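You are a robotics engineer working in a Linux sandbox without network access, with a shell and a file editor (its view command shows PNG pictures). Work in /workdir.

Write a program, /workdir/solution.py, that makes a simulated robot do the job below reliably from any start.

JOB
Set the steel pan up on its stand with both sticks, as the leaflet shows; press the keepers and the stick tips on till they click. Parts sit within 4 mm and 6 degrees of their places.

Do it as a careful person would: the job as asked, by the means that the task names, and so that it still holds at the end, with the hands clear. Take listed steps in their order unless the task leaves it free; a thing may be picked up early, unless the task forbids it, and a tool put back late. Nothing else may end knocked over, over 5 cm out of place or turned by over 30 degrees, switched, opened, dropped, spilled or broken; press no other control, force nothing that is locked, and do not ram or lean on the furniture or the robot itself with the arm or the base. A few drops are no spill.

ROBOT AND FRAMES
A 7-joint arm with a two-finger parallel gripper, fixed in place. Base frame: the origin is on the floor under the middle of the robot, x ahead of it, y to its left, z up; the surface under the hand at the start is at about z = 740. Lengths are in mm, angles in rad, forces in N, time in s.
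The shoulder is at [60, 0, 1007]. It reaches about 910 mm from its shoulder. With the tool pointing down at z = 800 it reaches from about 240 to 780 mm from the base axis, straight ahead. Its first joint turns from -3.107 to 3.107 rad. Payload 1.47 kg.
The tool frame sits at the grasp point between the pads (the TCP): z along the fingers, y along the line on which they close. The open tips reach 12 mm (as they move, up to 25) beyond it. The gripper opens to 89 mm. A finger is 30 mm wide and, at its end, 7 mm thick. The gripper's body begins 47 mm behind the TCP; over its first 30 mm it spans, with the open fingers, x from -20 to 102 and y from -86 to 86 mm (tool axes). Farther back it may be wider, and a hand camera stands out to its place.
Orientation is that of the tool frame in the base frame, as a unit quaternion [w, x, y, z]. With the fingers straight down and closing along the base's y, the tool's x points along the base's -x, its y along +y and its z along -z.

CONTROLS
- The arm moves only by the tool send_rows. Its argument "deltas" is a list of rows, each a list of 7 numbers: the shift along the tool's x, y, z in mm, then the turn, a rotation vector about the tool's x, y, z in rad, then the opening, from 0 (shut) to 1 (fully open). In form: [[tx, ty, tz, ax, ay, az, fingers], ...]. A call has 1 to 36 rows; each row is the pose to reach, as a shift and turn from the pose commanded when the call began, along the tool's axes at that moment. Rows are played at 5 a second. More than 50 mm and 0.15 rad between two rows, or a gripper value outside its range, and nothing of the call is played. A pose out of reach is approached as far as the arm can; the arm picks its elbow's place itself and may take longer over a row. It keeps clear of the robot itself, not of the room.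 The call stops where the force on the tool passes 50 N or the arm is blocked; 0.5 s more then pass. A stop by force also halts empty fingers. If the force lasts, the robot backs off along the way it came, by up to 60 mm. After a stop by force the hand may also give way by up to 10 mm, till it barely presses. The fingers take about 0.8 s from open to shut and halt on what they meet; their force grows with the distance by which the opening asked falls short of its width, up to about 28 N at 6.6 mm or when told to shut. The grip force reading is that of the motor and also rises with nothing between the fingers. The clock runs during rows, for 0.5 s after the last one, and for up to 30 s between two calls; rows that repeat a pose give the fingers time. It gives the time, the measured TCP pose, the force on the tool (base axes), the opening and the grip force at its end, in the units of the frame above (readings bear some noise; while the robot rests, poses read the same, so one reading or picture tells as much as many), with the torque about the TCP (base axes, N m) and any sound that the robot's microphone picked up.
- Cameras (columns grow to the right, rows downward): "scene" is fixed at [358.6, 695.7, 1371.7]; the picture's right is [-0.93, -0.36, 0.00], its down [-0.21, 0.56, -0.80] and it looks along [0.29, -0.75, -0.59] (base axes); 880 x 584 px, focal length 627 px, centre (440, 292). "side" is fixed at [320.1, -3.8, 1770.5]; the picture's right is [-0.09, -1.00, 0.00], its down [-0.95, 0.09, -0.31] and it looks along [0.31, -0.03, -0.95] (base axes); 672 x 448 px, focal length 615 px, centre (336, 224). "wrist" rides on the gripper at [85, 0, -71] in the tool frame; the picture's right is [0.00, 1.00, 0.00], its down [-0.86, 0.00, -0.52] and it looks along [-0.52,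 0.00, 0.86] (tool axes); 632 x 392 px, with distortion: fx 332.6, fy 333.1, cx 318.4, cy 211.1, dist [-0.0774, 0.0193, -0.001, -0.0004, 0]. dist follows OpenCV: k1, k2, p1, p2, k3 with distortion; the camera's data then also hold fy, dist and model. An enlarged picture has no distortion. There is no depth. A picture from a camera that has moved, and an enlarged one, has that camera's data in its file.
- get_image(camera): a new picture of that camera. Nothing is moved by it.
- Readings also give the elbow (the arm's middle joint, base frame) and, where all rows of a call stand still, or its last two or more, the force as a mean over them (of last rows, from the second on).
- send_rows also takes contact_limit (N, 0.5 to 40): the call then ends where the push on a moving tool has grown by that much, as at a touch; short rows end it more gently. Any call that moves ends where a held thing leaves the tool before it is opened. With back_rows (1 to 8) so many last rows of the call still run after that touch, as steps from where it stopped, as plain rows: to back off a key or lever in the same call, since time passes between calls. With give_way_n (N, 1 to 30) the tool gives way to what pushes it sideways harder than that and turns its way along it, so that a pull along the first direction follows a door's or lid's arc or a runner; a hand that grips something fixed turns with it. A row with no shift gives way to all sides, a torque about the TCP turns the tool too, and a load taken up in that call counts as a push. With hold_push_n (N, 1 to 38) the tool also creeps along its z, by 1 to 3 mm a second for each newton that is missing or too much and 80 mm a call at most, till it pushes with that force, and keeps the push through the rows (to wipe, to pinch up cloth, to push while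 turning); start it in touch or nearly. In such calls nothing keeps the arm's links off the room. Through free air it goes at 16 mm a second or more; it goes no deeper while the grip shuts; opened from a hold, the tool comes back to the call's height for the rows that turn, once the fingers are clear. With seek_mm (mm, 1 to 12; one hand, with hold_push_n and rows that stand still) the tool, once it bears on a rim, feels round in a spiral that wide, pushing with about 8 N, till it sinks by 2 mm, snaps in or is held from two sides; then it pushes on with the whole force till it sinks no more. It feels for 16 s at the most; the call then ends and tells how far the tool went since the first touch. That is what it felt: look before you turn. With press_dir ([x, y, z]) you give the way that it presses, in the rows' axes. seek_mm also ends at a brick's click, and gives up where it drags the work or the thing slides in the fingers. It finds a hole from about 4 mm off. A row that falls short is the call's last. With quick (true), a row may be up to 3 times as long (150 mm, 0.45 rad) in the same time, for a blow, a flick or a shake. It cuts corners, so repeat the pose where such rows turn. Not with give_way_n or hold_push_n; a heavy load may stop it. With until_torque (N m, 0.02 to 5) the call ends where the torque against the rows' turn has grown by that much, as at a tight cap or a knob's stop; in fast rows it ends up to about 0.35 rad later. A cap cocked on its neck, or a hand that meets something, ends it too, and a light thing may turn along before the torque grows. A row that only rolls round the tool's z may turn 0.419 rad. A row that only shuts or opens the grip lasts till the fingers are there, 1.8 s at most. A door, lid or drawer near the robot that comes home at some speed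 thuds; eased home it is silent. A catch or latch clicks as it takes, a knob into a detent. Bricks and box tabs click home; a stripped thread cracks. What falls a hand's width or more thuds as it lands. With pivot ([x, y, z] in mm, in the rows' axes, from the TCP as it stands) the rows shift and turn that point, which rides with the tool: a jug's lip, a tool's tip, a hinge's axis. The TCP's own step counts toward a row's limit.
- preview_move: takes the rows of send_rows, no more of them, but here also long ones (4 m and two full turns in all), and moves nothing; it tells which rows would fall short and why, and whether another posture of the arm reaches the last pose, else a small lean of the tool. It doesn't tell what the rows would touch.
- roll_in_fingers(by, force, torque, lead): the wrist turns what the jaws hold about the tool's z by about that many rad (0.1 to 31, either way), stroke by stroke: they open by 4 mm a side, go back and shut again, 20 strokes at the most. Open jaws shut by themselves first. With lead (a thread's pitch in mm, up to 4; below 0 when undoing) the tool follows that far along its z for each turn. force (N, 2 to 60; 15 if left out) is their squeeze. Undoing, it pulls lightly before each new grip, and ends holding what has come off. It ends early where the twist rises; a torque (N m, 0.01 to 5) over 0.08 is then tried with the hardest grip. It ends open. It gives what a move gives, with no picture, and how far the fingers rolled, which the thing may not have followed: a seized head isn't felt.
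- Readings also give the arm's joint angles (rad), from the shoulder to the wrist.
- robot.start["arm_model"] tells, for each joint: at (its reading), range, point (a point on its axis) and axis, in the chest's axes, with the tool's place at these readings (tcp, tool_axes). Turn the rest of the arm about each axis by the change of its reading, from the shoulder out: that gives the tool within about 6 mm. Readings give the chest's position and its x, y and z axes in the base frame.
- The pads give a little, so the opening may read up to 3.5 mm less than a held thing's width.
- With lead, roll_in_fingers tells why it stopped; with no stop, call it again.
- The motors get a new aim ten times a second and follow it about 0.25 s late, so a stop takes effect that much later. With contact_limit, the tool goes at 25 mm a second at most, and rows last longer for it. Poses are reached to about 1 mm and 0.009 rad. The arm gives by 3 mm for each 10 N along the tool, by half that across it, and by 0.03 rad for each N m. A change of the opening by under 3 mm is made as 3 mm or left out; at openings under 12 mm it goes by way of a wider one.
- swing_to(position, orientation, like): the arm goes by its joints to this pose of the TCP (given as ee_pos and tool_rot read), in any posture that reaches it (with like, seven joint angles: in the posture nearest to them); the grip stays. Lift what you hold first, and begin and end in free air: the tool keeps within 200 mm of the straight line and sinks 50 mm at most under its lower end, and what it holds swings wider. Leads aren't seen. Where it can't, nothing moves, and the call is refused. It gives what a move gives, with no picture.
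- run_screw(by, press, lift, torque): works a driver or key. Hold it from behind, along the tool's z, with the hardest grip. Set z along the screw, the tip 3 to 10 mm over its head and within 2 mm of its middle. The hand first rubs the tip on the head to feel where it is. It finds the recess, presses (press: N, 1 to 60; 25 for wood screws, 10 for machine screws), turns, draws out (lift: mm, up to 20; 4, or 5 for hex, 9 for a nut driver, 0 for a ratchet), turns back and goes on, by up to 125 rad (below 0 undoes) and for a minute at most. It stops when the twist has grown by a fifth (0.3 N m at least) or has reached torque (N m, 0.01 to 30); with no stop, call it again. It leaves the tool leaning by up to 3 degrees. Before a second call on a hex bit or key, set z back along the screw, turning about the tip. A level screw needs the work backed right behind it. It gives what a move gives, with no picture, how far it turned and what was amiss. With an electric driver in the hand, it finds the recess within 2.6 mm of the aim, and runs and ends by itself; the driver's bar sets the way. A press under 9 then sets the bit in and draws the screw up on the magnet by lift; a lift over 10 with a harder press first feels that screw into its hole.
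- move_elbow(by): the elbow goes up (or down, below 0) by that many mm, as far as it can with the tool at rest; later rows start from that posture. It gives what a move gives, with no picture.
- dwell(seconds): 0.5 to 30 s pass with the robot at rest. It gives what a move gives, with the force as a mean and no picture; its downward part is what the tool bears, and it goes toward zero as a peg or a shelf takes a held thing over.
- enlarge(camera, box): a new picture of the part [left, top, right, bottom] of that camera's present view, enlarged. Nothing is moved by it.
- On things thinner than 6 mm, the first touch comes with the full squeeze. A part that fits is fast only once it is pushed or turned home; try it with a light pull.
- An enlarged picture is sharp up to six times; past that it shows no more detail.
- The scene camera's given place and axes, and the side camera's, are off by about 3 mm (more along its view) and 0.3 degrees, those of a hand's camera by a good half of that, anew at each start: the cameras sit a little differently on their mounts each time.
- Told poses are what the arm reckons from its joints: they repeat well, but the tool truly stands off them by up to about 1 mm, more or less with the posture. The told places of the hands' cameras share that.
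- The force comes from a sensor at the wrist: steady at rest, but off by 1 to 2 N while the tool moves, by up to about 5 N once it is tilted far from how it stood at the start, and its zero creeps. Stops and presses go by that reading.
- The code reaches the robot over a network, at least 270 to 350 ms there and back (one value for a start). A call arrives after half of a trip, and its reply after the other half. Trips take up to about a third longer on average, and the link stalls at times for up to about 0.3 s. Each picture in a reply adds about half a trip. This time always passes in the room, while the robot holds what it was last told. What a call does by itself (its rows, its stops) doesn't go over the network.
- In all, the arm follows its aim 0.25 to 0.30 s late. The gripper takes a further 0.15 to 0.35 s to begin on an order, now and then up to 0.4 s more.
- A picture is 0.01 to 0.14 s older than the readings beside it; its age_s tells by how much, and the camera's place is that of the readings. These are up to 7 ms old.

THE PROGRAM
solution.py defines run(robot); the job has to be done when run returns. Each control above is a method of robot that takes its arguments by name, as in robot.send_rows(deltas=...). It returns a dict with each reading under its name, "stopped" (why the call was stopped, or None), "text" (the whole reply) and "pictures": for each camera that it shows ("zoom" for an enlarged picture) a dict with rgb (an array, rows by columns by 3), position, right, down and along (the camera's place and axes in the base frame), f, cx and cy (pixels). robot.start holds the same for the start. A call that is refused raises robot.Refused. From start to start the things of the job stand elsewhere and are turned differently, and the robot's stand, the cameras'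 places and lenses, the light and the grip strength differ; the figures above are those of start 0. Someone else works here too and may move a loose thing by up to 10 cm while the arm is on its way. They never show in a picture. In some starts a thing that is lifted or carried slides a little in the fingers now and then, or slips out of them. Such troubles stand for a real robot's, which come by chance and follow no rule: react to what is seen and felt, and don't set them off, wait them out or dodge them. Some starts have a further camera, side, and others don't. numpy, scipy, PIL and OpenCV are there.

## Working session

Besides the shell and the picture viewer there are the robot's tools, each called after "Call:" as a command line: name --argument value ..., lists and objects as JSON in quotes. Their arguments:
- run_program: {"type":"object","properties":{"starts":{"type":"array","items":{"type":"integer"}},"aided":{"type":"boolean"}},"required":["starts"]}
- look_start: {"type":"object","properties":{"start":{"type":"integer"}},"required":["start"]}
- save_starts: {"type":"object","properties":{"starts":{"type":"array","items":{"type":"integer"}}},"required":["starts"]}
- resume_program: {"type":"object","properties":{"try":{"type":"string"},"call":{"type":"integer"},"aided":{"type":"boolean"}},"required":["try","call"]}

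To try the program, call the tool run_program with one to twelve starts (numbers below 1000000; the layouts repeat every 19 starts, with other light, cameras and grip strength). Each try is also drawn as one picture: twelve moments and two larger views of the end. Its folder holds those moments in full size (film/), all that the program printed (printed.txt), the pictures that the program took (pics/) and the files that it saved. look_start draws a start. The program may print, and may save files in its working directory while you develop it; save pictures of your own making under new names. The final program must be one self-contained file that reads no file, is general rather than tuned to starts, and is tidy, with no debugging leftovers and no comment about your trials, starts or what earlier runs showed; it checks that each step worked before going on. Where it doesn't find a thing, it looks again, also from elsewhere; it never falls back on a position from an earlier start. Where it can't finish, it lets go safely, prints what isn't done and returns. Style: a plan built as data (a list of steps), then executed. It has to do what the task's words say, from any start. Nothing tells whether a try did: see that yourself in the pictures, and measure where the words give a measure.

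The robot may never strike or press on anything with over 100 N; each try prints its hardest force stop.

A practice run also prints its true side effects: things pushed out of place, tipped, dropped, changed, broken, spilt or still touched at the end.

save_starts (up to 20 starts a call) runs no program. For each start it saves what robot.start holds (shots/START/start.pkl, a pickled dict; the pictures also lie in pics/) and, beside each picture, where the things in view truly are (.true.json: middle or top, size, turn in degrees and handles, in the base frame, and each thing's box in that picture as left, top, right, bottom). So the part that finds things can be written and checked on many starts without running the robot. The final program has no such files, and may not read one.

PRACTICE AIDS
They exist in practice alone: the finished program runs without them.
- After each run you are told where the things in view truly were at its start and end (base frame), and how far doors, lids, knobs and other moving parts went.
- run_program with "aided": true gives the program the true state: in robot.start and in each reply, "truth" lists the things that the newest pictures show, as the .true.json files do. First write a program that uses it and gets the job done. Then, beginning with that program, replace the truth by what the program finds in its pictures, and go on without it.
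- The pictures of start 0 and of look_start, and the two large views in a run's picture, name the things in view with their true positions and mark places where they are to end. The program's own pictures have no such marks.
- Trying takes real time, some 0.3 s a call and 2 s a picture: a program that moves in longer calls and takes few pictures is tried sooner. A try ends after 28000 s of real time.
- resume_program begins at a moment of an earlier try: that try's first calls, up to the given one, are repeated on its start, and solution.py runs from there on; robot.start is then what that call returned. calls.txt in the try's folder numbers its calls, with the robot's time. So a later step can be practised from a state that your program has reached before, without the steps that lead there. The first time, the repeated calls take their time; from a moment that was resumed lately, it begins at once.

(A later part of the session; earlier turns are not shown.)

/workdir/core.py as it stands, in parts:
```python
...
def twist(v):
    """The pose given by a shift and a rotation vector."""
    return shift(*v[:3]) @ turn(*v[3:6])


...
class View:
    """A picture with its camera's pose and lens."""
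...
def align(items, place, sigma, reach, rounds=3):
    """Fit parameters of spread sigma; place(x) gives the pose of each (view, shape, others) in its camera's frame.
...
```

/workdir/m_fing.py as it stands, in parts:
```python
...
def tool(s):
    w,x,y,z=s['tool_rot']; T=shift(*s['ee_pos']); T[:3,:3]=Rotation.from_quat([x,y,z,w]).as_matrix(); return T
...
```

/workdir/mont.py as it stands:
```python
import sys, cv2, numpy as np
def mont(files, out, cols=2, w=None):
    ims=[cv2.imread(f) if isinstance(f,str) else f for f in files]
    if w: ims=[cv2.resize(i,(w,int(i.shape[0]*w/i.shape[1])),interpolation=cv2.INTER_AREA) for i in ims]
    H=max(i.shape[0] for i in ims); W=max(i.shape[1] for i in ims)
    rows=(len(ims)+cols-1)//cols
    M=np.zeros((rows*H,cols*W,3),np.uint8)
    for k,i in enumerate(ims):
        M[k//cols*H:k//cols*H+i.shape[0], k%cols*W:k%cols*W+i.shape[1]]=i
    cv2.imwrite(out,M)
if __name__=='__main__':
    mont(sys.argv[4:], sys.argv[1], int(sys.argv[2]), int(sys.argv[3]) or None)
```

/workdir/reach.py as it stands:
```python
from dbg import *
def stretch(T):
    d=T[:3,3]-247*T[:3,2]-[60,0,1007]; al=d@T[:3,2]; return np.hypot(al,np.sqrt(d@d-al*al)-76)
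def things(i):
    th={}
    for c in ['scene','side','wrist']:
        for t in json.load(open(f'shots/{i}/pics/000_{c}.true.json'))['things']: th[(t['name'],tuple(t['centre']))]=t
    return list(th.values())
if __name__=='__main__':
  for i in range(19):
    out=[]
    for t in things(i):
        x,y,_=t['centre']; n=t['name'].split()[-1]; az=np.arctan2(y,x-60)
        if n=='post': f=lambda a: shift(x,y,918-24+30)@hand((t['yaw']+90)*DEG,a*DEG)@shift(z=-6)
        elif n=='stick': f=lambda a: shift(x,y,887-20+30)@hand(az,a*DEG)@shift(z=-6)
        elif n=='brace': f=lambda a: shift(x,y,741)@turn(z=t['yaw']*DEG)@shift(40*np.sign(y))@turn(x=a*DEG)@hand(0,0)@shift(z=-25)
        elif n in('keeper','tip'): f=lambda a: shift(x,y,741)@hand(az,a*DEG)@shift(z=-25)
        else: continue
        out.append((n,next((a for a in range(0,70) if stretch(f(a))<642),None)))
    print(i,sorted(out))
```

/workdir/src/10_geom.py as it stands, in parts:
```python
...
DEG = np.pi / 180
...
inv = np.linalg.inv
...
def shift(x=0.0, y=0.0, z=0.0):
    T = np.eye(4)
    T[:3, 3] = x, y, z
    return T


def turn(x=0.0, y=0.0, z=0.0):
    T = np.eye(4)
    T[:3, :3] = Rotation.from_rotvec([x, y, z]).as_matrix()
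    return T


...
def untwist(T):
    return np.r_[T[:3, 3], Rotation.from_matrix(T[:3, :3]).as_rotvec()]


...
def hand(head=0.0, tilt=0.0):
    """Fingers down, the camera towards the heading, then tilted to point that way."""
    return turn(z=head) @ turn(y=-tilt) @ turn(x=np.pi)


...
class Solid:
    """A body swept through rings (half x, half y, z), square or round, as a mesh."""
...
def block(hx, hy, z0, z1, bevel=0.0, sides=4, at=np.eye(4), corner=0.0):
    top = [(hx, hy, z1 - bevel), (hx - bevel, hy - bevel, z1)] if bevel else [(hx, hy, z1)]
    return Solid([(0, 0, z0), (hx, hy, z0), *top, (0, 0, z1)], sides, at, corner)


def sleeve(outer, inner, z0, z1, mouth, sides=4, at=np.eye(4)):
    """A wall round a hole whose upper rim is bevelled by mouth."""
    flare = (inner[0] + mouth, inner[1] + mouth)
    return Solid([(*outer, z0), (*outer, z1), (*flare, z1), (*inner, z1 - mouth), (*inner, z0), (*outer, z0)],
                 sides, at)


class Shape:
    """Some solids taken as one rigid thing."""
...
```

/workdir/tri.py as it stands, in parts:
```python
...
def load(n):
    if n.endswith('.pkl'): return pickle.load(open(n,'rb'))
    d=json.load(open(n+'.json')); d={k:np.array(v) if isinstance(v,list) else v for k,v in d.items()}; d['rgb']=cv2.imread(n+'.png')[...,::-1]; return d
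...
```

View /workdir/v/a.png

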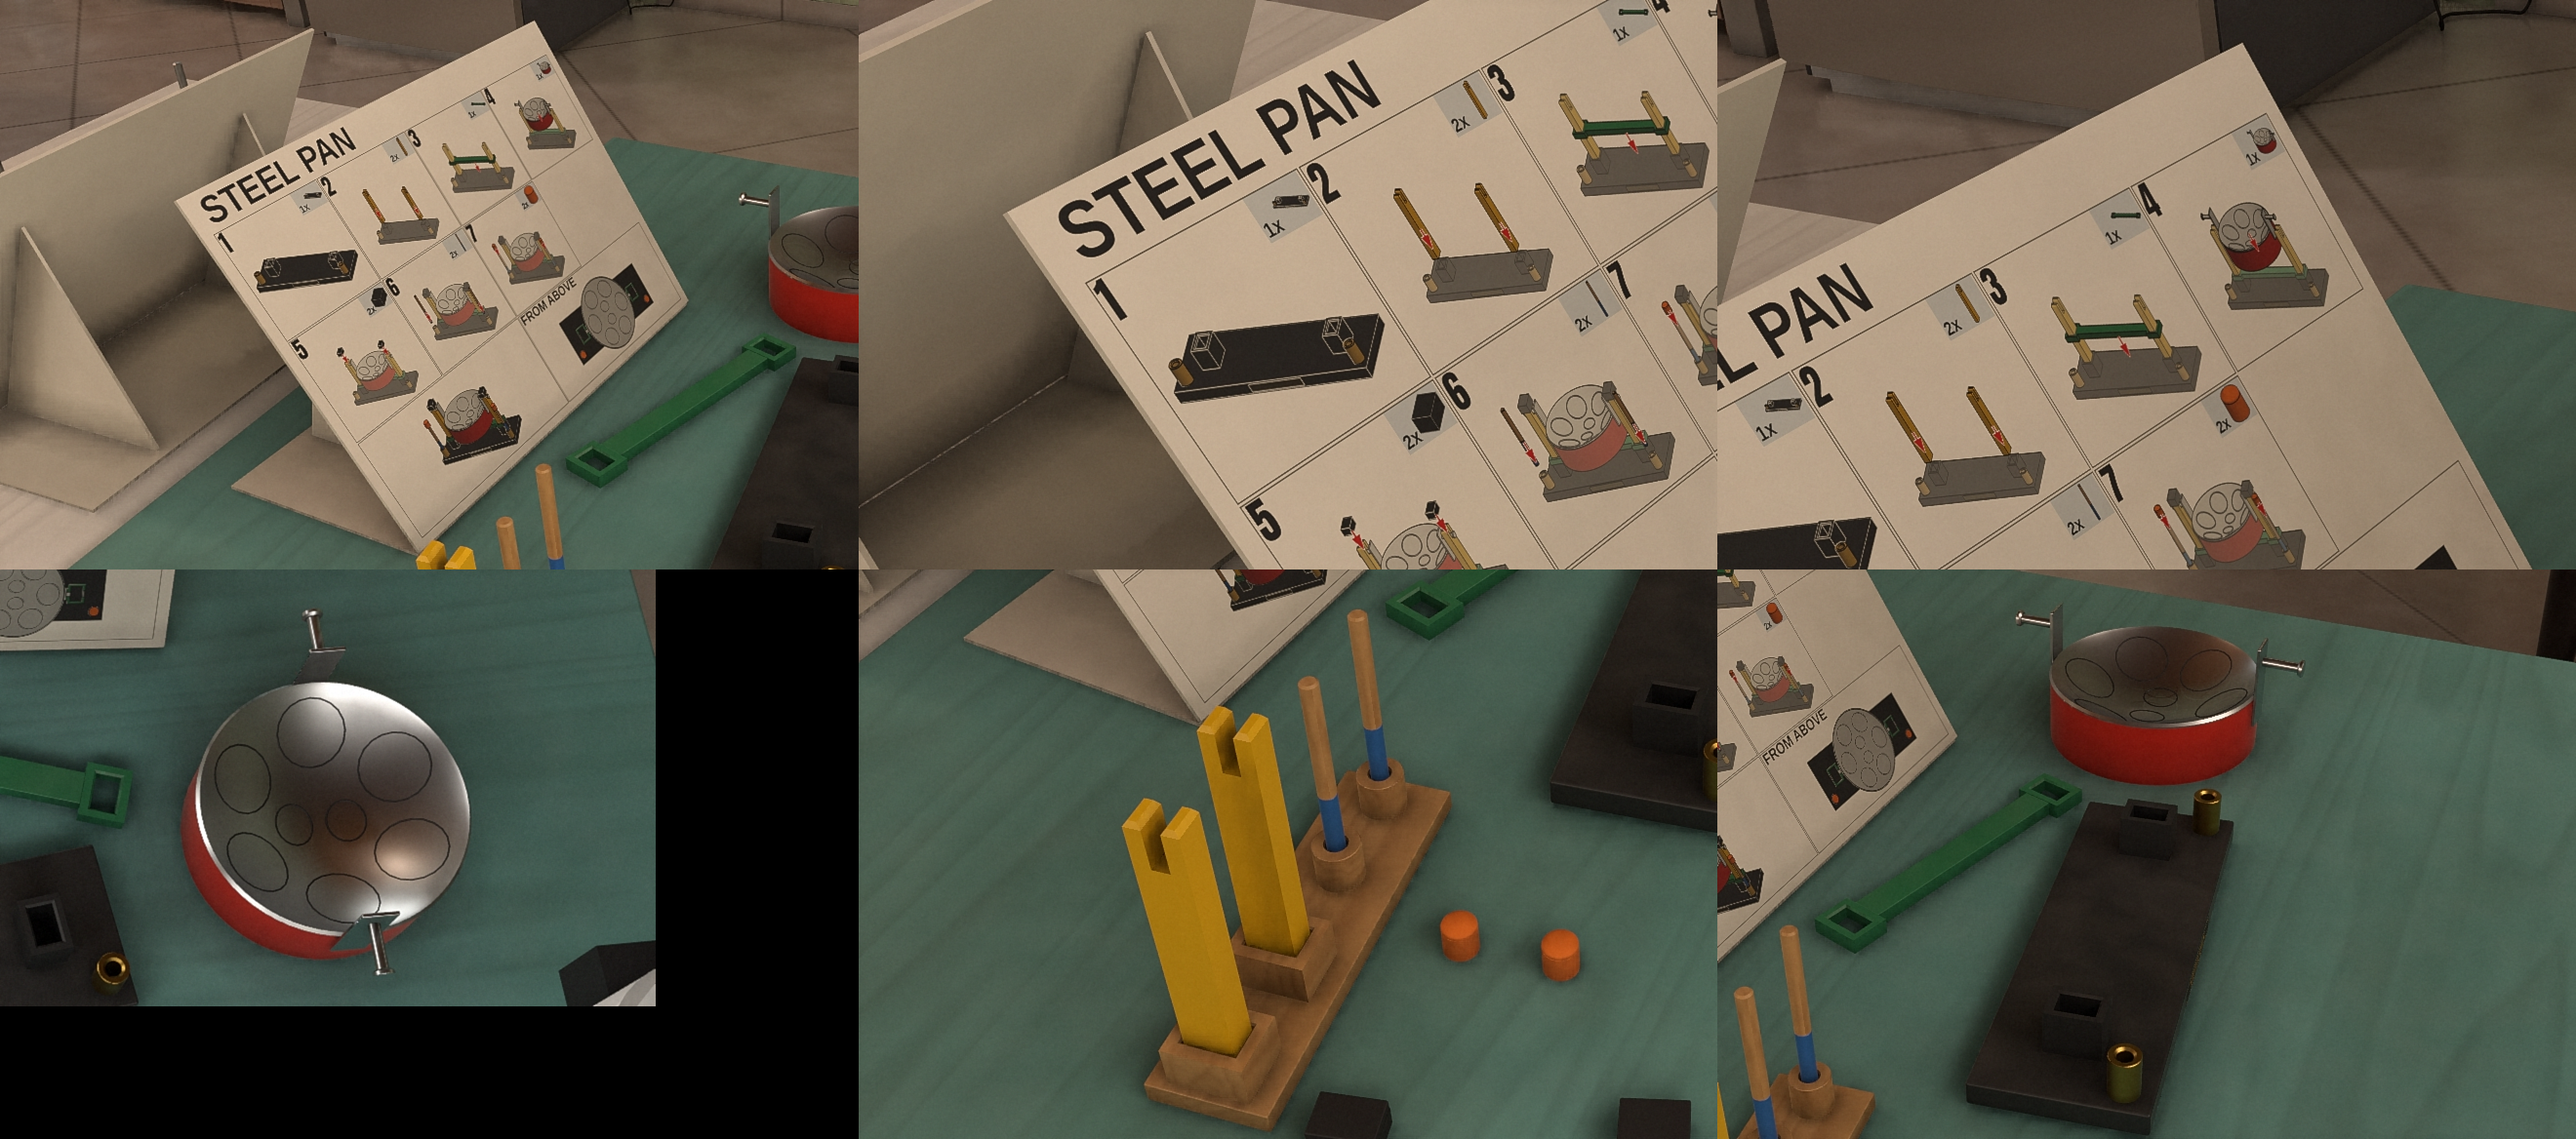

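```bash
cd /workdir && python3 - <<'E'
from reach import *
s=pickle.load(open('shots/0/start.pkl','rb'))
print(s.keys()); print(s['arm_model'])
for i in range(19):
    th=things(i)
    f=lambda n:[(t['centre'],t['size'] if 'leaf' in n else '',t['yaw'],t['tilt']) for t in th if t['name']==n]
    print(i,f('leaflet'),f('steel pan'),f('green brace'),f('steel pan plinth'))
print(set(t['name'] for i in range(19) for t in things(i)))
E
cat runs/006_start0/calls.txt | tail -5
```

```text
dict_keys(['stopped', 'text', 'time_s', 'ee_pos', 'tool_rot', 'contact_force', 'wrist_torque', 'gripper_width', 'grip_force', 'joint angles', 'elbow', 'chest position', 'chest axes', 'pictures', 'arm_model'])
{'at': [-0.6805, 0.0288, -0.05707, 1.76802, 0.00227, 1.34425, 2.40332], 'range': [[-3.05433, 3.05433], [-2.02458, 2.05949], [-3.05433, 3.05433], [-0.05236, 3.15905], [-3.05433, 3.05433], [-1.65806, 3.10669], [-3.05433, 3.05433]], 'point': [[60.0, 0.0, 0.0], [60.0, 0.0, 0.0], [66.6, -5.3, 292.9], [105.4, -40.6, 291.4], [365.3, -276.8, 290.2], [365.3, -276.8, 290.2], [421.6, -327.9, 193.2]], 'axis': [[0.0, 0.0, 1.0], [0.6292, 0.7772, 0.0], [0.0224, -0.0181, 0.9996], [0.6725, 0.7401, -0.0016], [0.721, -0.6557, -0.224], [0.6729, 0.7397, 0.0006], [0.0008, 0.0001, -1.0]], 'slides': [False, False, False, False, False, False, False], 'tcp': [421.7, -327.9, 43.4], 'tool_axes': [[-1.0, -0.0002, -0.0008], [-0.0002, 1.0, 0.0001], [0.0008, 0.0001, -1.0]]}
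0 [] [([685.0, -354.0, 791.0], '', 0.0, 0)] [([760.0, -108.0, 746.0], '', -108.0, 0)] [([608.0, -43.0, 766.0], '', -83.0, 0)]
1 [] [([612.0, -389.0, 791.0], '', 11.0, 0)] [([708.0, -10.0, 746.0], '', -92.0, 0)] [([577.0, -22.0, 766.0], '', -81.0, 0)]
2 [] [([625.0, -338.0, 791.0], '', 13.0, 0)] [([717.0, -22.0, 746.0], '', -85.0, 0)] [([569.0, -32.0, 766.0], '', -83.0, 0)]
3 [] [([653.0, -356.0, 791.0], '', -29.0, 0)] [([745.0, -65.0, 746.0], '', -77.0, 0)] [([585.0, -26.0, 766.0], '', -98.0, 0)]
4 [] [([558.0, -340.0, 791.0], '', -9.0, 0)] [([725.0, -39.0, 746.0], '', -98.0, 0)] [([581.0, -33.0, 766.0], '', -100.0, 0)]
5 [] [([640.0, -335.0, 791.0], '', 4.0, 0)] [([731.0, -17.0, 746.0], '', -89.0, 0)] [([608.0, -30.0, 766.0], '', -84.0, 0)]
6 [] [([611.0, -366.0, 791.0], '', 25.0, 0)] [([776.0, -30.0, 746.0], '', -86.0, 0)] [([605.0, -30.0, 766.0], '', -77.0, 0)]
7 [] [([593.0, -374.0, 791.0], '', -17.0, 0)] [([753.0, -35.0, 746.0], '', -91.0, 0)] [([621.0, -26.0, 766.0], '', -97.0, 0)]
8 [] [([603.0, -299.0, 791.0], '', 4.0, 0)] [([739.0, -21.0, 746.0], '', -103.0, 0)] [([590.0, -17.0, 766.0], '', -91.0, 0)]
9 [] [([578.0, -379.0, 791.0], '', 7.0, 0)] [([769.0, -20.0, 746.0], '', -98.0, 0)] [([581.0, -59.0, 766.0], '', -71.0, 0)]
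10 [] [([631.0, -338.0, 791.0], '', 6.0, 0)] [([777.0, -3.0, 746.0], '', -93.0, 0)] [([635.0, -33.0, 766.0], '', -88.0, 0)]
11 [] [([617.0, -357.0, 791.0], '', -11.0, 0)] [([731.0, -56.0, 746.0], '', -97.0, 0)] [([594.0, -37.0, 766.0], '', -85.0, 0)]
12 [] [([562.0, -388.0, 791.0], '', 17.0, 0)] [([715.0, -40.0, 746.0], '', -89.0, 0)] [([584.0, -65.0, 766.0], '', -89.0, 0)]
13 [] [([636.0, -376.0, 791.0], '', -8.0, 0)] [([754.0, -86.0, 746.0], '', -94.0, 0)] [([587.0, -62.0, 766.0], '', -109.0, 0)]
14 [] [([603.0, -374.0, 791.0], '', -1.0, 0)] [([757.0, -75.0, 746.0], '', -121.0, 0)] [([577.0, -26.0, 766.0], '', -93.0, 0)]
15 [] [([622.0, -390.0, 791.0], '', -30.0, 0)] [([752.0, -21.0, 746.0], '', -91.0, 0)] [([605.0, -34.0, 766.0], '', -98.0, 0)]
16 [] [([662.0, -372.0, 791.0], '', 22.0, 0)] [([721.0, -62.0, 746.0], '', -90.0, 0)] [([603.0, -14.0, 766.0], '', -84.0, 0)]
17 [] [([661.0, -369.0, 791.0], '', 14.0, 0)] [([772.0, -43.0, 746.0], '', -89.0, 0)] [([635.0, -51.0, 766.0], '', -92.0, 0)]
18 [] [([643.0, -385.0, 791.0], '', 13.0, 0)] [([704.0, -38.0, 746.0], '', -92.0, 0)] [([577.0, -43.0, 766.0], '', -87.0, 0)]
{'steel pan', 'pan stick', 'black keeper', 'orange stick tip', 'post holder', 'yellow fork post', 'green brace', 'steel pan plinth'}
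89 137.3 s dwell
90 137.7 s get_image
91 138.2 s enlarge
92 141.6 s send_rows
93 143.3 s send_rows
```

```bash
cd /workdir && python3 - <<'E'
import cv2
from mont import mont
a=cv2.imread('runs/003_start0/postsz.png'); b=cv2.imread('runs/002_start0/pics/013_zoom.png')[130:330,250:440]
c=cv2.imread('runs/003_start0/bracez.png'); d=cv2.imread('runs/003_start0/sticksz.png')
mont([a,cv2.resize(b,None,fx=2,fy=2,interpolation=cv2.INTER_CUBIC),c,d],'v/a.png',2)
E
```

```text
(no output)
```

View /workdir/v/a.png

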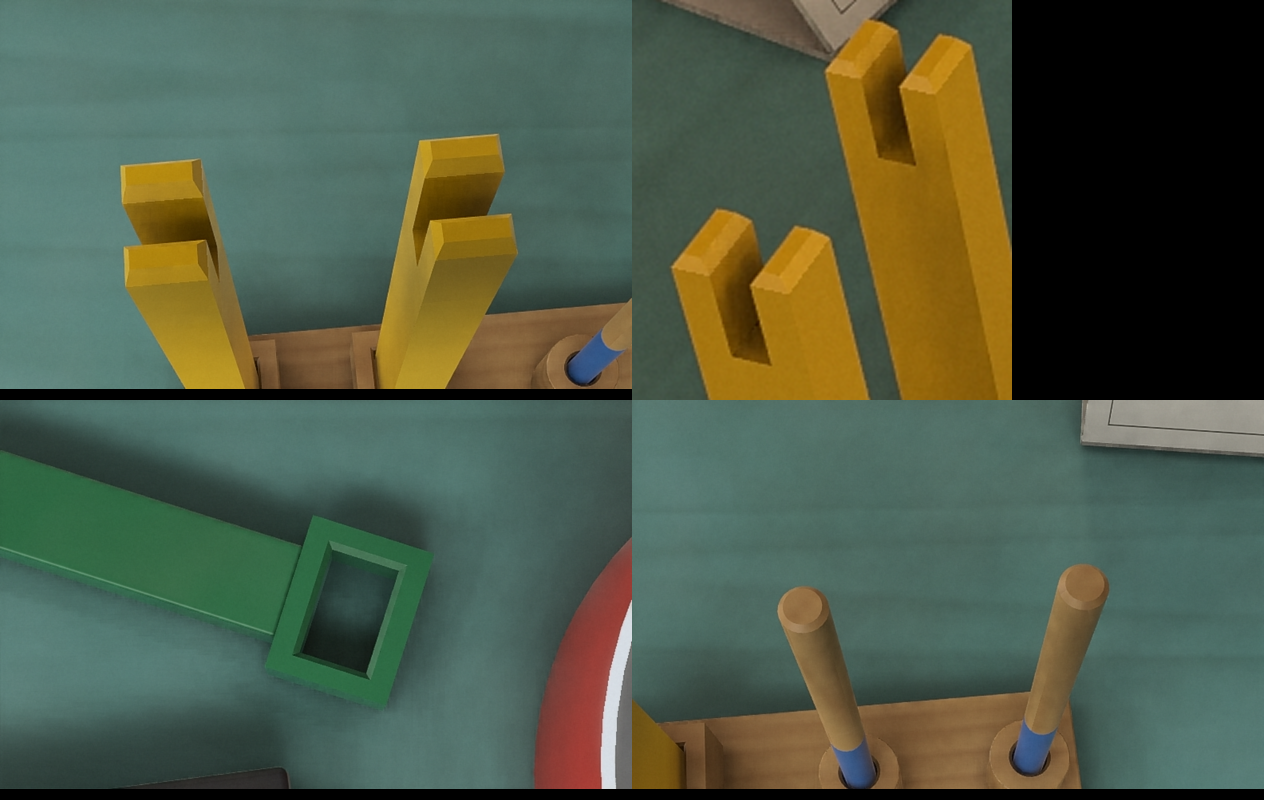

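```bash
cd /workdir && cat > src/30_parts.py <<'E'


# ---------------------------------------------------------------- the parts (origin: middle of the underside)

def rod(radius, z0, z1, bevel=0.0, at=np.eye(4)):
    return block(radius, radius, z0, z1, bevel, 20, at)


SOCKETS = [shift(112, 0, 20), shift(-112, 0, 20)]
HOLDERS = [shift(148, -38, 20), shift(-148, -38, 20)]
HALVES = [turn(), turn(z=np.pi)]
POST_HEIGHT, STICK_HEIGHT, PIN_HEIGHT, SLOT_FLOOR = 166.0, 135.0, 86.0, 140.0

PLINTH = Shape(block(164.85, 57.7, 0, 19.2),
               *[sleeve((14, 19), (8.35, 13.35), 0, 32, 1.5, at=T) for T in SOCKETS],
               *[sleeve((10.4, 10.4), (5.4, 5.4), 0, 30, 1.6, 20, T) for T in HOLDERS])
RACK = Shape(block(110, 32, 0, 12),
             *[sleeve((16, 21), (9, 14), 12, 36, 0.5, at=shift(x)) for x in (-90, -30)],
             *[sleeve((13, 13), (6, 6), 12, 36, 0.5, 20, shift(x)) for x in (35, 90)])
POST = Shape(Solid([(0, 0, 0), (6.8, 11.8, 0), (8, 13, 1.2), (8, 13, SLOT_FLOOR), (0, 0, SLOT_FLOOR)]),
             *[Solid([(0, 0, SLOT_FLOOR), (8, 4.25, SLOT_FLOOR), (8, 4.25, 163.5), (6.7, 1.9, POST_HEIGHT),
                      (0, 0, POST_HEIGHT)], at=shift(y=y)) for y in (-8.75, 8.75)])
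BRACE = Shape(block(96, 11.9, 0, 11.6), *[sleeve((16, 20), (8.8, 13.75), 0, 12, 1.5, at=T @ shift(112)) for T in HALVES])
DRUM = Solid([(0, 0, 0), (90, 90, 0), (90, 90, 54.7), (90.9, 90.9, 55), (90.9, 90.9, 56), (89, 89, 58.3), (0, 0, 43)], 48)
PIN = [(0, 0, 92.7), (3.5, 3.5, 92.7), (3.5, 3.5, 123), (5.2, 5.2, 123), (6.7, 6.7, 124.5), (6.7, 6.7, 127), (0, 0, 127)]
PAN = Shape(DRUM, *[block(1.2, 12, 56, 102, at=T @ shift(91.5)) for T in HALVES],
            *[Solid(PIN, 12, T @ shift(z=PIN_HEIGHT) @ turn(y=np.pi / 2)) for T in HALVES])
KEEPER = Shape(block(11.4, 16.4, 0, 16.8))
STICK = Shape(Solid([(0, 0, 0), (3.8, 3.8, 0), (5, 5, 1.2), (5, 5, 133.8), (3.8, 3.8, STICK_HEIGHT),
                     (0, 0, STICK_HEIGHT)], 20))
TIP = Shape(Solid([(0, 0, 0), (9.5, 9.5, 0), (9.5, 9.5, 17.3), (7.1, 7.1, 19.7), (0, 0, 21)], 20))


def tip_depth(opening):
    """How far the fingers reach beyond the TCP."""
    return np.sqrt(55 ** 2 - (opening / 2 - 9) ** 2) - 29.85


def fingers(opening):
    solids = []
    for half in HALVES:
        at = half @ shift(0, opening / 2, tip_depth(opening)) @ turn(x=-np.pi / 2)
        solids += [block(14.7, 18.7, 0, 2, at=at @ shift(y=19.2), corner=2.75),
                   block(16, 19.5, 2, 7, at=at @ shift(y=19.5), corner=2.8),
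                   block(7.5, 20, 7, 14, at=at @ shift(y=30.6))]
    return Shape(*solids)
E
cat > /tmp/t_pan.py <<'E'

class Arm:
    def __init__(s, robot):
        s.robot=robot; s.note(robot.start); s.opening=s.width
    def note(s,r):
        s.r=r
        w,x,y,z=r['tool_rot']; s.pose=shift(*r['ee_pos']); s.pose[:3,:3]=Rotation.from_quat([x,y,z,w]).as_matrix()
        s.width=r['gripper_width']; return r
    def go(s,T,opening=None,step=40,**kw):
        if opening is not None: s.opening=opening
        d=untwist(inv(s.pose)@T); n=int(max(1,np.ceil(np.linalg.norm(d[:3])/step),np.ceil(np.linalg.norm(d[3:])/.12)))
        rows=[[*map(float,d*k/n),s.opening/89] for k in range(1,n+1)]
        r=s.note(s.robot.send_rows(deltas=rows[:36],**kw))
        if n>36 and not r['stopped']: return s.go(T,opening,step,**kw)
        print('go',T[:3,3].round(1),'err',untwist(inv(T)@s.pose).round(3),'F',r['contact_force'],'T',r['wrist_torque'],'w',r['gripper_width'],r['joint angles'],r['stopped'],r['time_s'])
    def grip(s,w,n=1):
        s.opening=w; r=s.note(s.robot.send_rows(deltas=[[0,0,0,0,0,0,w/89]]*n)); print('grip',w,r['gripper_width'],r['grip_force'],r['contact_force'],r['wrist_torque'])
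    def swing(s,T,like):
        x,y,z,w=Rotation.from_matrix(T[:3,:3]).as_quat()
        s.note(s.robot.swing_to(position=list(map(float,T[:3,3])),orientation=[w,x,y,z],like=like))
def zoom(robot,cam,P,half):
    c=robot.start['pictures'][cam]; d=np.array(P)-c['position']; z=d@c['along']
    u,v=c['cx']+c['f']*(d@c['right'])/z,c['cy']+c['f']*(d@c['down'])/z; h=half*c['f']/z
    H,W=c['rgb'].shape[:2]
    return robot.enlarge(camera=cam,box=[int(max(0,u-1.5*h)),int(max(0,v-h)),int(min(W,u+1.5*h)),int(min(H,v+h))])
def run(robot):
    np.set_printoptions(precision=3,suppress=True,linewidth=200)
    a=Arm(robot)
    def pan(r=None):
        r=r or robot.get_image(camera='scene')
        t=[t for t in r['truth'] if t['name']=='steel pan'][0]; print(t); return shift(t['centre'][0],t['centre'][1],740)@turn(z=t['yaw']*DEG)
    P=pan(robot.start)
    G=shift(-86,0,88)@hand(np.pi)
    a.swing(shift(z=100)@P@G,[-.6,.4,0,1.5,0,1.1,2.5])
    a.go(shift(z=50)@P@G,50); P=pan(); a.go(shift(z=50)@P@G,50)
    robot.get_image(camera='wrist')
    a.go(P@G,step=5,contact_limit=4); a.grip(0,2)
    a.go(shift(z=40)@P@G,step=4); print(robot.dwell(seconds=1)['text']); pan(zoom(robot,'scene',P[:3,3]+[0,0,80],120))
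    robot.get_image(camera='wrist')
    a.go(shift(z=140)@P@G,step=15); a.go(shift(-40,40,140)@P@G@turn(z=-1.2),step=15); print(robot.dwell(seconds=20)['text']); pan(zoom(robot,'scene',P[:3,3]+[0,0,180],160))
    robot.get_image(camera='wrist')
    a.go(shift(z=140)@P@G,step=15);a.go(shift(z=20)@P@G,step=15); pan(); a.go(P@G,step=3); a.grip(50); a.go(shift(z=60)@P@G)
E
cat src/10_geom.py src/20_fit.py src/30_parts.py > core.py; cat core.py /tmp/t_pan.py > solution.py; python3 -c "import solution"
```

```text
(no output)
```

Call:
run_program --starts '[0]' --aided true

```text
start 0: the program ran to its end; ended at 58 s after 22 calls; force stops 2, the hardest at 69 N; side effects: none; picture: runs/007_start0/film.png
truly, at the start (base frame, mm): steel pan plinth middle [608.0, -43.0, 766.0], turned -83.0 degrees; yellow fork post middle [710.0, 351.0, 835.0], turned -85.0 degrees; pan stick middle [721.0, 226.0, 819.0], turned -85.0 degrees; yellow fork post middle [715.0, 291.0, 835.0], turned -85.0 degrees; pan stick middle [726.0, 171.0, 819.0], turned -85.0 degrees; green brace middle [760.0, -108.0, 746.0], turned -108.0 degrees; steel pan middle [685.0, -354.0, 791.0], turned 0.0 degrees; black keeper middle [510.0, 307.0, 748.0], turned -71.0 degrees; orange stick tip middle [645.0, 238.0, 750.0], turned -106.0 degrees; black keeper middle [641.0, 357.0, 748.0], turned -77.0 degrees; orange stick tip middle [591.0, 231.0, 750.0], turned -78.0 degrees
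truly, at the end (base frame, mm): steel pan plinth middle [608.0, -43.0, 766.0], turned -83.0 degrees; yellow fork post middle [710.0, 351.0, 835.0], turned -85.0 degrees; pan stick middle [721.0, 226.0, 819.0], turned -85.0 degrees; yellow fork post middle [715.0, 291.0, 835.0], turned -85.0 degrees; pan stick middle [726.0, 171.0, 819.0], turned -85.0 degrees; green brace middle [760.0, -108.0, 746.0], turned -108.0 degrees; steel pan middle [496.0, -342.0, 791.0], turned -16.0 degrees; black keeper middle [510.0, 307.0, 748.0], turned -71.0 degrees; orange stick tip middle [645.0, 238.0, 750.0], turned -106.0 degrees; black keeper middle [641.0, 357.0, 748.0], turned -77.0 degrees; orange stick tip middle [591.0, 231.0, 750.0], turned -78.0 degrees; leaflet middle [948.0, -72.0, 873.0], turned -94.0 degrees
[0.0001, 0.0, 1.0]]
{'name': 'steel pan', 'centre': [680.0, -355.0, 811.0], 'size': [254.0, 182.0, 102.0], 'yaw': 0.0, 'tilt': 13, 'foot_top_z': [731.0, 890.0], 'handles': [[778.0, -355.0, 829.0], [600.0, -355.0, 872.0]]}
go [ 599. -354.  968.] err [-0.2    1.7    0.5    0.004  0.002  0.002] F [0.0, 0.1, -4.0] T [-0.02, 0.01, 0.0] w 24.0 [-0.429, 0.649, -0.239, 1.147, 0.143, 1.361, 2.492] None 18.9
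go [ 559. -314.  968.] err [ 0.109  0.28  -0.3   -0.002  0.006 -0.003] F [-0.2, 0.3, -3.8] T [-0.06, -0.03, -0.01] w 24.0 [-0.497, 0.41, -0.079, 1.499, 0.028, 1.236, 1.361] None 22.0
time_s: 42.8
ee_pos: [558.8, -314.4, 968.4]
tool_rot: [-0.003, -0.564, 0.826, -0.001]
contact_force: [0.0, 0.0, -4.6]
mean force: [-0.08, -0.01, -4.59]
wrist_torque: [-0.01, 0.01, 0.0]
gripper_width: 24.0
grip_force: 28.2
joint angles: [-0.497, 0.41, -0.079, 1.497, 0.028, 1.236, 1.363]
elbow: [203.1, -81.9, 1255.0]
chest position: [0.0, 0.1, 1007.0]
chest axes: [[1.0, 0.0, -0.0001], [0.0, 1.0, 0.0], [0.0001, 0.0, 1.0]]
{'name': 'steel pan', 'centre': [565.0, -298.0, 855.0], 'size': [254.0, 182.0, 102.0], 'yaw': 69.0, 'tilt': 67, 'foot_top_z': [718.0, 993.0], 'handles': [[591.0, -230.0, 787.0], [566.0, -296.0, 956.0]]}
go [ 599. -354.  968.] err [-0.2   -0.6    0.    -0.006 -0.006 -0.002] F [0.0, 0.4, -5.3] T [-0.07, 0.04, -0.01] w 24.0 [-0.447, 0.651, -0.223, 1.138, 0.147, 1.363, 2.485] None 47.0
go [ 599. -354.  848.] err [  -2.9     -8.4   -103.8      0.012   -0.022    0.004] F [-0.1, 0.5, -1.5] T [0.21, 0.01, 0.02] w 24.0 [-0.436, 0.66, -0.243, 1.18, 0.157, 1.295, 2.478] stopped in row 7: the force on the tool passed its limit at 69 N (the readings are from after the stop); the commanded pose is now the measured one 49.1
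{'name': 'steel pan', 'centre': [622.0, -360.0, 844.0], 'size': [254.0, 182.0, 102.0], 'yaw': 5.0, 'tilt': 66, 'foot_top_z': [704.0, 984.0], 'handles': [[697.0, -357.0, 778.0], [621.0, -364.0, 944.0]]}
go [ 599. -354.  828.] err [  -3.7    -11.4   -124.       0.006   -0.034    0.006] F [-0.8, 0.9, 0.7] T [0.29, 0.12, 0.04] w 24.0 [-0.44, 0.663, -0.248, 1.176, 0.175, 1.29, 2.466] stopped in row 16: the force on the tool passed its limit at 54 N (the readings are from after the stop); the commanded pose is now the measured one 53.7
grip 50 49.6 0.0 [0.0, 0.0, 0.2] [-0.01, 0.0, -0.01]
go [ 599. -354.  888.] err [ 0.3   -1.1    1.5    0.014 -0.     0.004] F [-0.4, 0.4, -0.4] T [-0.06, -0.06, -0.01] w 49.6 [-0.401, 0.688, -0.257, 1.321, 0.166, 1.147, 2.477] None 57.7
```

```bash
cd /workdir && head -24 runs/007_start0/printed.txt | cut -c1-220; ls runs/007_start0/pics; python3 mont.py v/a.png 3 640 runs/007_start0/pics/*wrist.png runs/007_start0/pics/*zoom.png
```

```text
{'name': 'steel pan', 'centre': [685.0, -354.0, 791.0], 'size': [254.0, 182.0, 102.0], 'yaw': 0.0, 'tilt': 0, 'foot_top_z': [740.0, 842.0], 'handles': [[776.0, -355.0, 832.0], [593.0, -354.0, 832.0]]}
go [ 599. -354.  878.] err [-0.2   -1.1   -0.1   -0.002 -0.006 -0.   ] F [-0.2, 0.0, 0.7] T [0.0, -0.03, 0.0] w 49.9 [-0.442, 0.695, -0.204, 1.326, 0.148, 1.133, 2.478] None 3.0
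{'name': 'steel pan', 'centre': [685.0, -354.0, 791.0], 'size': [254.0, 182.0, 102.0], 'yaw': 0.0, 'tilt': 0, 'foot_top_z': [740.0, 842.0], 'handles': [[776.0, -355.0, 832.0], [593.0, -354.0, 832.0]]}
go [ 599. -354.  878.] err [0.5   0.7   0.4   0.    0.004 0.002] F [-0.4, 0.2, 0.6] T [-0.03, -0.05, 0.0] w 49.9 [-0.436, 0.695, -0.208, 1.326, 0.143, 1.138, 2.485] None 4.6
go [ 599. -354.  828.] err [ 0.     0.3    1.     0.     0.004 -0.   ] F [-0.3, 0.2, 0.1] T [-0.04, -0.05, 0.0] w 49.9 [-0.435, 0.754, -0.206, 1.377, 0.161, 1.031, 2.475] None 8.1
grip 0 24.0 27.7 [-0.3, 0.4, 0.6] [0.17, 0.01, 0.02]
go [ 599. -354.  868.] err [ 0.    -0.6   -0.2   -0.006 -0.006 -0.002] F [-0.3, 0.4, -2.2] T [0.07, -0.05, 0.09] w 24.0 [-0.435, 0.705, -0.213, 1.339, 0.161, 1.114, 2.468] None 13.5
time_s: 15.3
ee_pos: [599.1, -354.4, 868.3]
tool_rot: [0.002, -0.001, 1.0, 0.002]
contact_force: [0.4, 0.2, -2.6]
mean force: [0.29, 0.23, -2.59]
wrist_torque: [0.04, -0.01, 0.04]
gripper_width: 24.0
grip_force: 27.3
joint angles: [-0.435, 0.705, -0.215, 1.339, 0.161, 1.115, 2.471]
elbow: [263.0, -106.0, 1197.0]
chest position: [0.0, 0.1, 1007.0]
chest axes: [[1.0, 0.0, -0.0001], [0.0, 1.0, 0.0], [0.0001, 0.0, 1.0]]
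{'name': 'steel pan', 'centre': [680.0, -355.0, 811.0], 'size': [254.0, 182.0, 102.0], 'yaw': 0.0, 'tilt': 13, 'foot_top_z': [731.0, 890.0], 'handles': [[778.0, -355.0, 829.0], [600.0, -355.0, 872.0]]}
go [ 599. -354.  968.] err [-0.2    1.7    0.5    0.004  0.002  0.002] F [0.0, 0.1, -4.0] T [-0.02, 0.01, 0.0] w 24.0 [-0.429, 0.649, -0.239, 1.147, 0.143, 1.361, 2.492] None 18.9
go [ 559. -314.  968.] err [ 0.109  0.28  -0.3   -0.002  0.006 -0.003] F [-0.2, 0.3, -3.8] T [-0.06, -0.03, -0.01] w 24.0 [-0.497, 0.41, -0.079, 1.499, 0.028, 1.236, 1.361] None 22.0
time_s: 42.8
ee_pos: [558.8, -314.4, 968.4]
000_scene.json
000_scene.png
000_side.json
000_side.png
000_wrist.json
000_wrist.png
003_scene.json
003_scene.png
005_wrist.json
005_wrist.png
011_zoom.json
011_zoom.png
013_wrist.json
013_wrist.png
019_zoom.json
019_zoom.png
020_wrist.json
020_wrist.png
024_scene.json
024_scene.png
```

View /workdir/v/a.png

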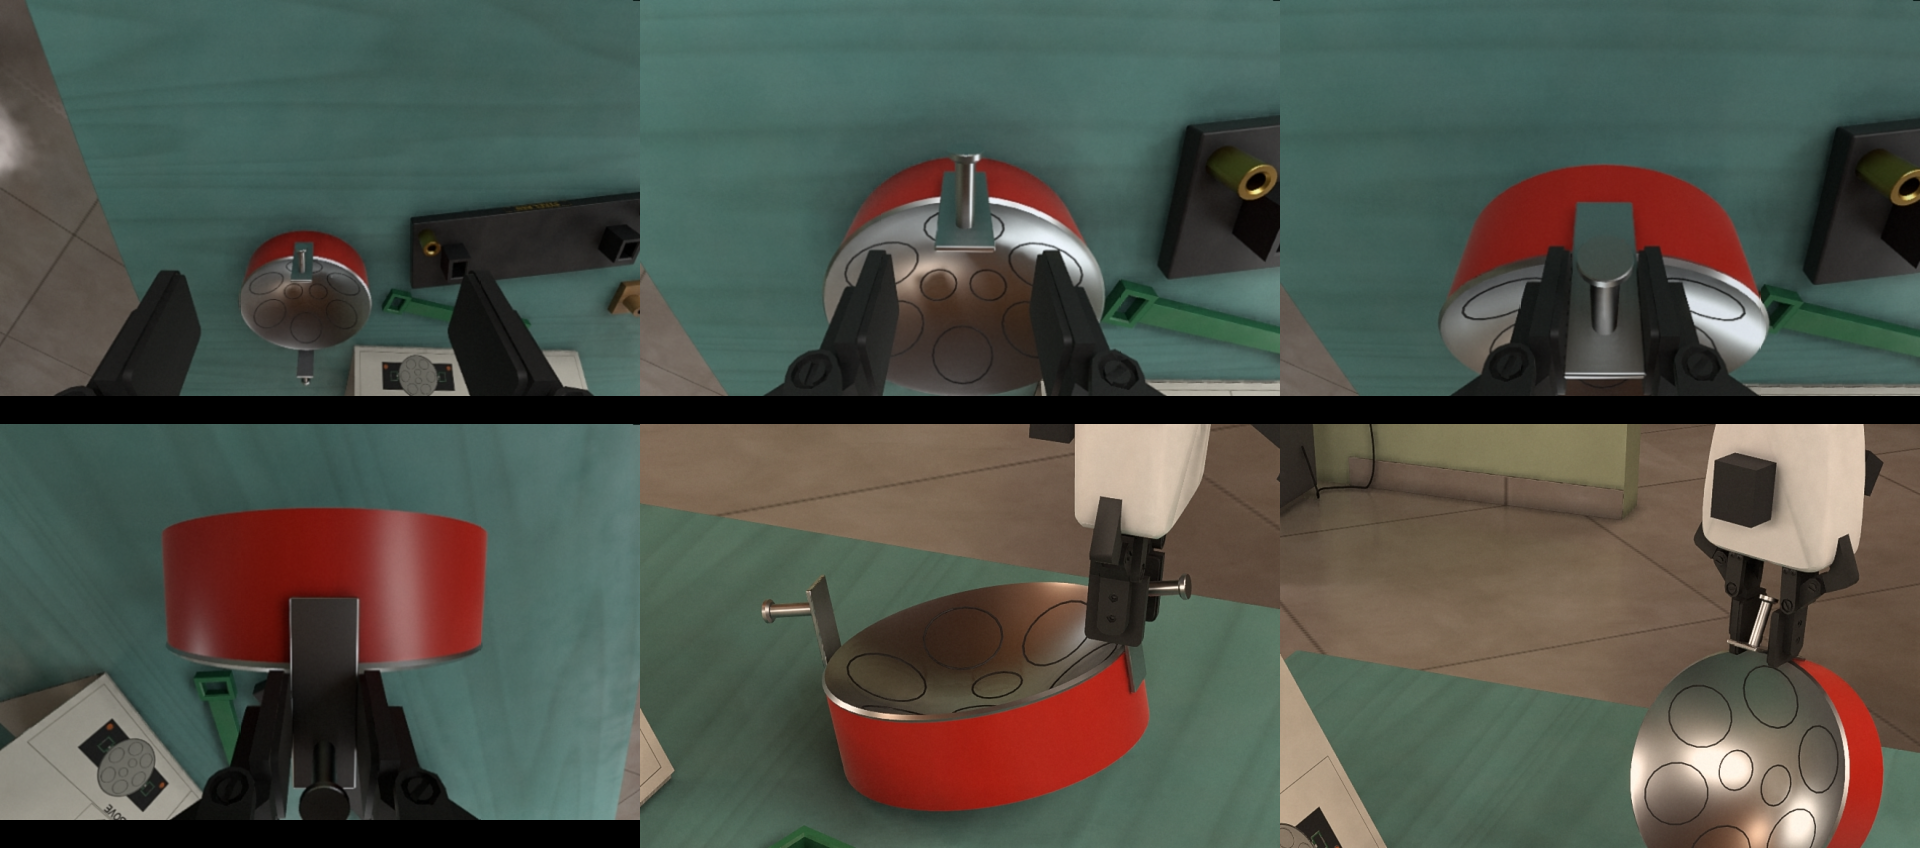

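```bash
cd /workdir && cat > src/40_arm.py <<'E'


# ---------------------------------------------------------------- the arm

class Trouble(Exception):
    """A step did not go as planned."""


FULL_OPENING = 89.0
SHOULDER = np.array([60.0, 0.0, 1007.0])
POSTURE = [0, 0, 0, 1.7, 0, 1.4, 0]


def between(A, B, share):
    step = untwist(inv(A) @ B)
    return A @ twist(step * share)


def divide(poses, step, angle=0.13):
    """Poses along the straight lines through these, at most a step apart; the first one is left out."""
    out = []
    for A, B in zip(poses, poses[1:]):
        move = untwist(inv(A) @ B)
        count = int(np.ceil(max(np.linalg.norm(move[:3]) / step, np.linalg.norm(move[3:]) / angle, 1)))
        out += [A @ twist(move * k / count) for k in range(1, count + 1)]
    return out


class Arm:
    """The robot's controls in terms of poses in the base frame, and its newest readings."""

    def __init__(self, robot):
        self.robot = robot
        self.heard = ""
        self.note(robot.start)
        self.opening = self.width

    def note(self, reply):
        w, x, y, z = reply["tool_rot"]
        self.pose = shift(*reply["ee_pos"]) @ turn(*Rotation.from_quat([x, y, z, w]).as_rotvec())
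        self.width = reply["gripper_width"]
        self.force = np.array(reply.get("mean force", reply["contact_force"]), float)
        self.joints = np.array(reply["joint angles"], float)
        self.heard += reply["text"]
        return reply["stopped"]

    def play(self, poses, **options):
        """Go through the poses, a row each; returns why the arm stopped early, if it did."""
        for first in range(0, len(poses), 36):
            rows = [[*untwist(inv(self.pose) @ T).tolist(), self.opening / FULL_OPENING] for T in poses[first:first + 36]]
            stopped = self.note(self.robot.send_rows(deltas=rows, **options))
            if stopped:
                return stopped
        return None

    def move(self, *poses, step=40.0, **options):
        return self.play(divide([self.pose, *poses], step), **options)

    def grip(self, opening):
        self.opening = opening
        self.play([self.pose] * 2)

    def swing(self, T, like=POSTURE):
        x, y, z, w = Rotation.from_matrix(T[:3, :3]).as_quat()
        return self.note(self.robot.swing_to(position=T[:3, 3].tolist(), orientation=[w, x, y, z], like=list(like)))
E
cat > /tmp/t_pan.py <<'E'

np.set_printoptions(precision=2,suppress=True,linewidth=200)
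class Eye:
    def __init__(s,arm):
        s.arm=arm; s.error=np.eye(4)
    def look(s,box=None):
        r=s.arm.robot
        pic=r.enlarge(camera='wrist',box=box)['pictures']['zoom'] if box else r.get_image(camera='wrist')['pictures']['wrist']
        v=View(pic); v.tool=s.arm.pose; v.mount=s.error@inv(v.tool)@v.pose; v.pose=v.tool@v.mount
        v.covers=[(fingers(s.arm.width),inv(v.mount))]
        return v
    def calibrate(s,views):
        F=[v.covers.pop()[0] for v in views]; M=views[0].mount
        err=lambda x: M@twist(x)@inv(M)
        x,sh,am=align([(v,f,()) for v,f in zip(views,F)],lambda x:[inv(err(x)@v.mount) for v in views],[1,1,2,.002,.002,.002],4)
        s.error=err(x); print('calib',x[:3],x[3:]*1000,sh,am)
def fit(views,shape,T,sigma,reach):
    x,sh,am=align([(v,shape,()) for v in views],lambda x:[inv(v.pose)@T@twist(x) for v in views],sigma,reach)
    print('fit',x[:3],x[3:]/DEG,sh,am); return T@twist(x)
def zoom(robot,cam,P,half):
    c=robot.start['pictures'][cam]; d=np.array(P)-c['position']; z=d@c['along']
    u,v=c['cx']+c['f']*(d@c['right'])/z,c['cy']+c['f']*(d@c['down'])/z; h=half*c['f']/z
    H,W=c['rgb'].shape[:2]
    return robot.enlarge(camera=cam,box=[int(max(0,u-1.5*h)),int(max(0,v-h)),int(min(W,u+1.5*h)),int(min(H,v+h))])
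_note=Arm.note
def note(s,r):
    o=_note(s,r); print('  ',r['time_s'],r['ee_pos'],'F',r['contact_force'],'T',r['wrist_torque'],'w',r['gripper_width'],r['grip_force'],r['joint angles'],o); return o
Arm.note=note
def run(robot):
    a=Arm(robot); e=Eye(a)
    def pan(r=None):
        r=r or robot.get_image(camera='scene')
        t=[t for t in r['truth'] if t['name']=='steel pan'][0]; print(t); return shift(t['centre'][0],t['centre'][1],740)@turn(z=t['yaw']*DEG)
    a.swing(shift(480,-100,1080)@hand(0,20*DEG))
    v=[e.look()]; a.grip(20); v.append(e.look()); e.calibrate(v)
    P=pan()
    for th,zp in ((10,4.6),(0,-1.4),(20,10.5)):
        G=shift(-91.5,0,86)@hand(-np.pi/2,th*DEG)@shift(-20.7,0,-zp)
        a.opening=20
        a.move(shift(z=100)@P@G); a.move(shift(z=50)@P@G); P=pan()
        P=fit([e.look()],PAN,P,[2,2,1,.002,.002,.02],5)
        a.move(shift(z=50)@P@G)
        P=fit([e.look()],PAN,P,[2,2,1,.002,.002,.02],5)
        a.move(P@G,step=3,contact_limit=4); a.grip(0); a.grip(0)
        H=fit([e.look()],PAN,P,[2,2,2,.03,.03,.03],5)
        a.move(shift(z=30)@P@G,step=3); a.note(robot.dwell(seconds=1)); pan(zoom(robot,'scene',P[:3,3]+[0,0,80],120))
        H=fit([e.look()],PAN,shift(z=30)@P,[2,2,4,.05,.05,.03],8)
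        a.move(shift(z=30)@P@G@turn(z=-.3),step=15);a.move(shift(z=30)@P@G,step=15); a.note(robot.dwell(seconds=20)); pan()
        H=fit([e.look()],PAN,H,[2,2,4,.05,.05,.03],8)
        a.move(P@G,step=2,contact_limit=10); a.grip(20); a.move(shift(z=60)@P@G)
E
cat src/[1-4]*.py > core.py; cat core.py /tmp/t_pan.py > solution.py; python3 -c "import solution"
```

```text
(no output)
```

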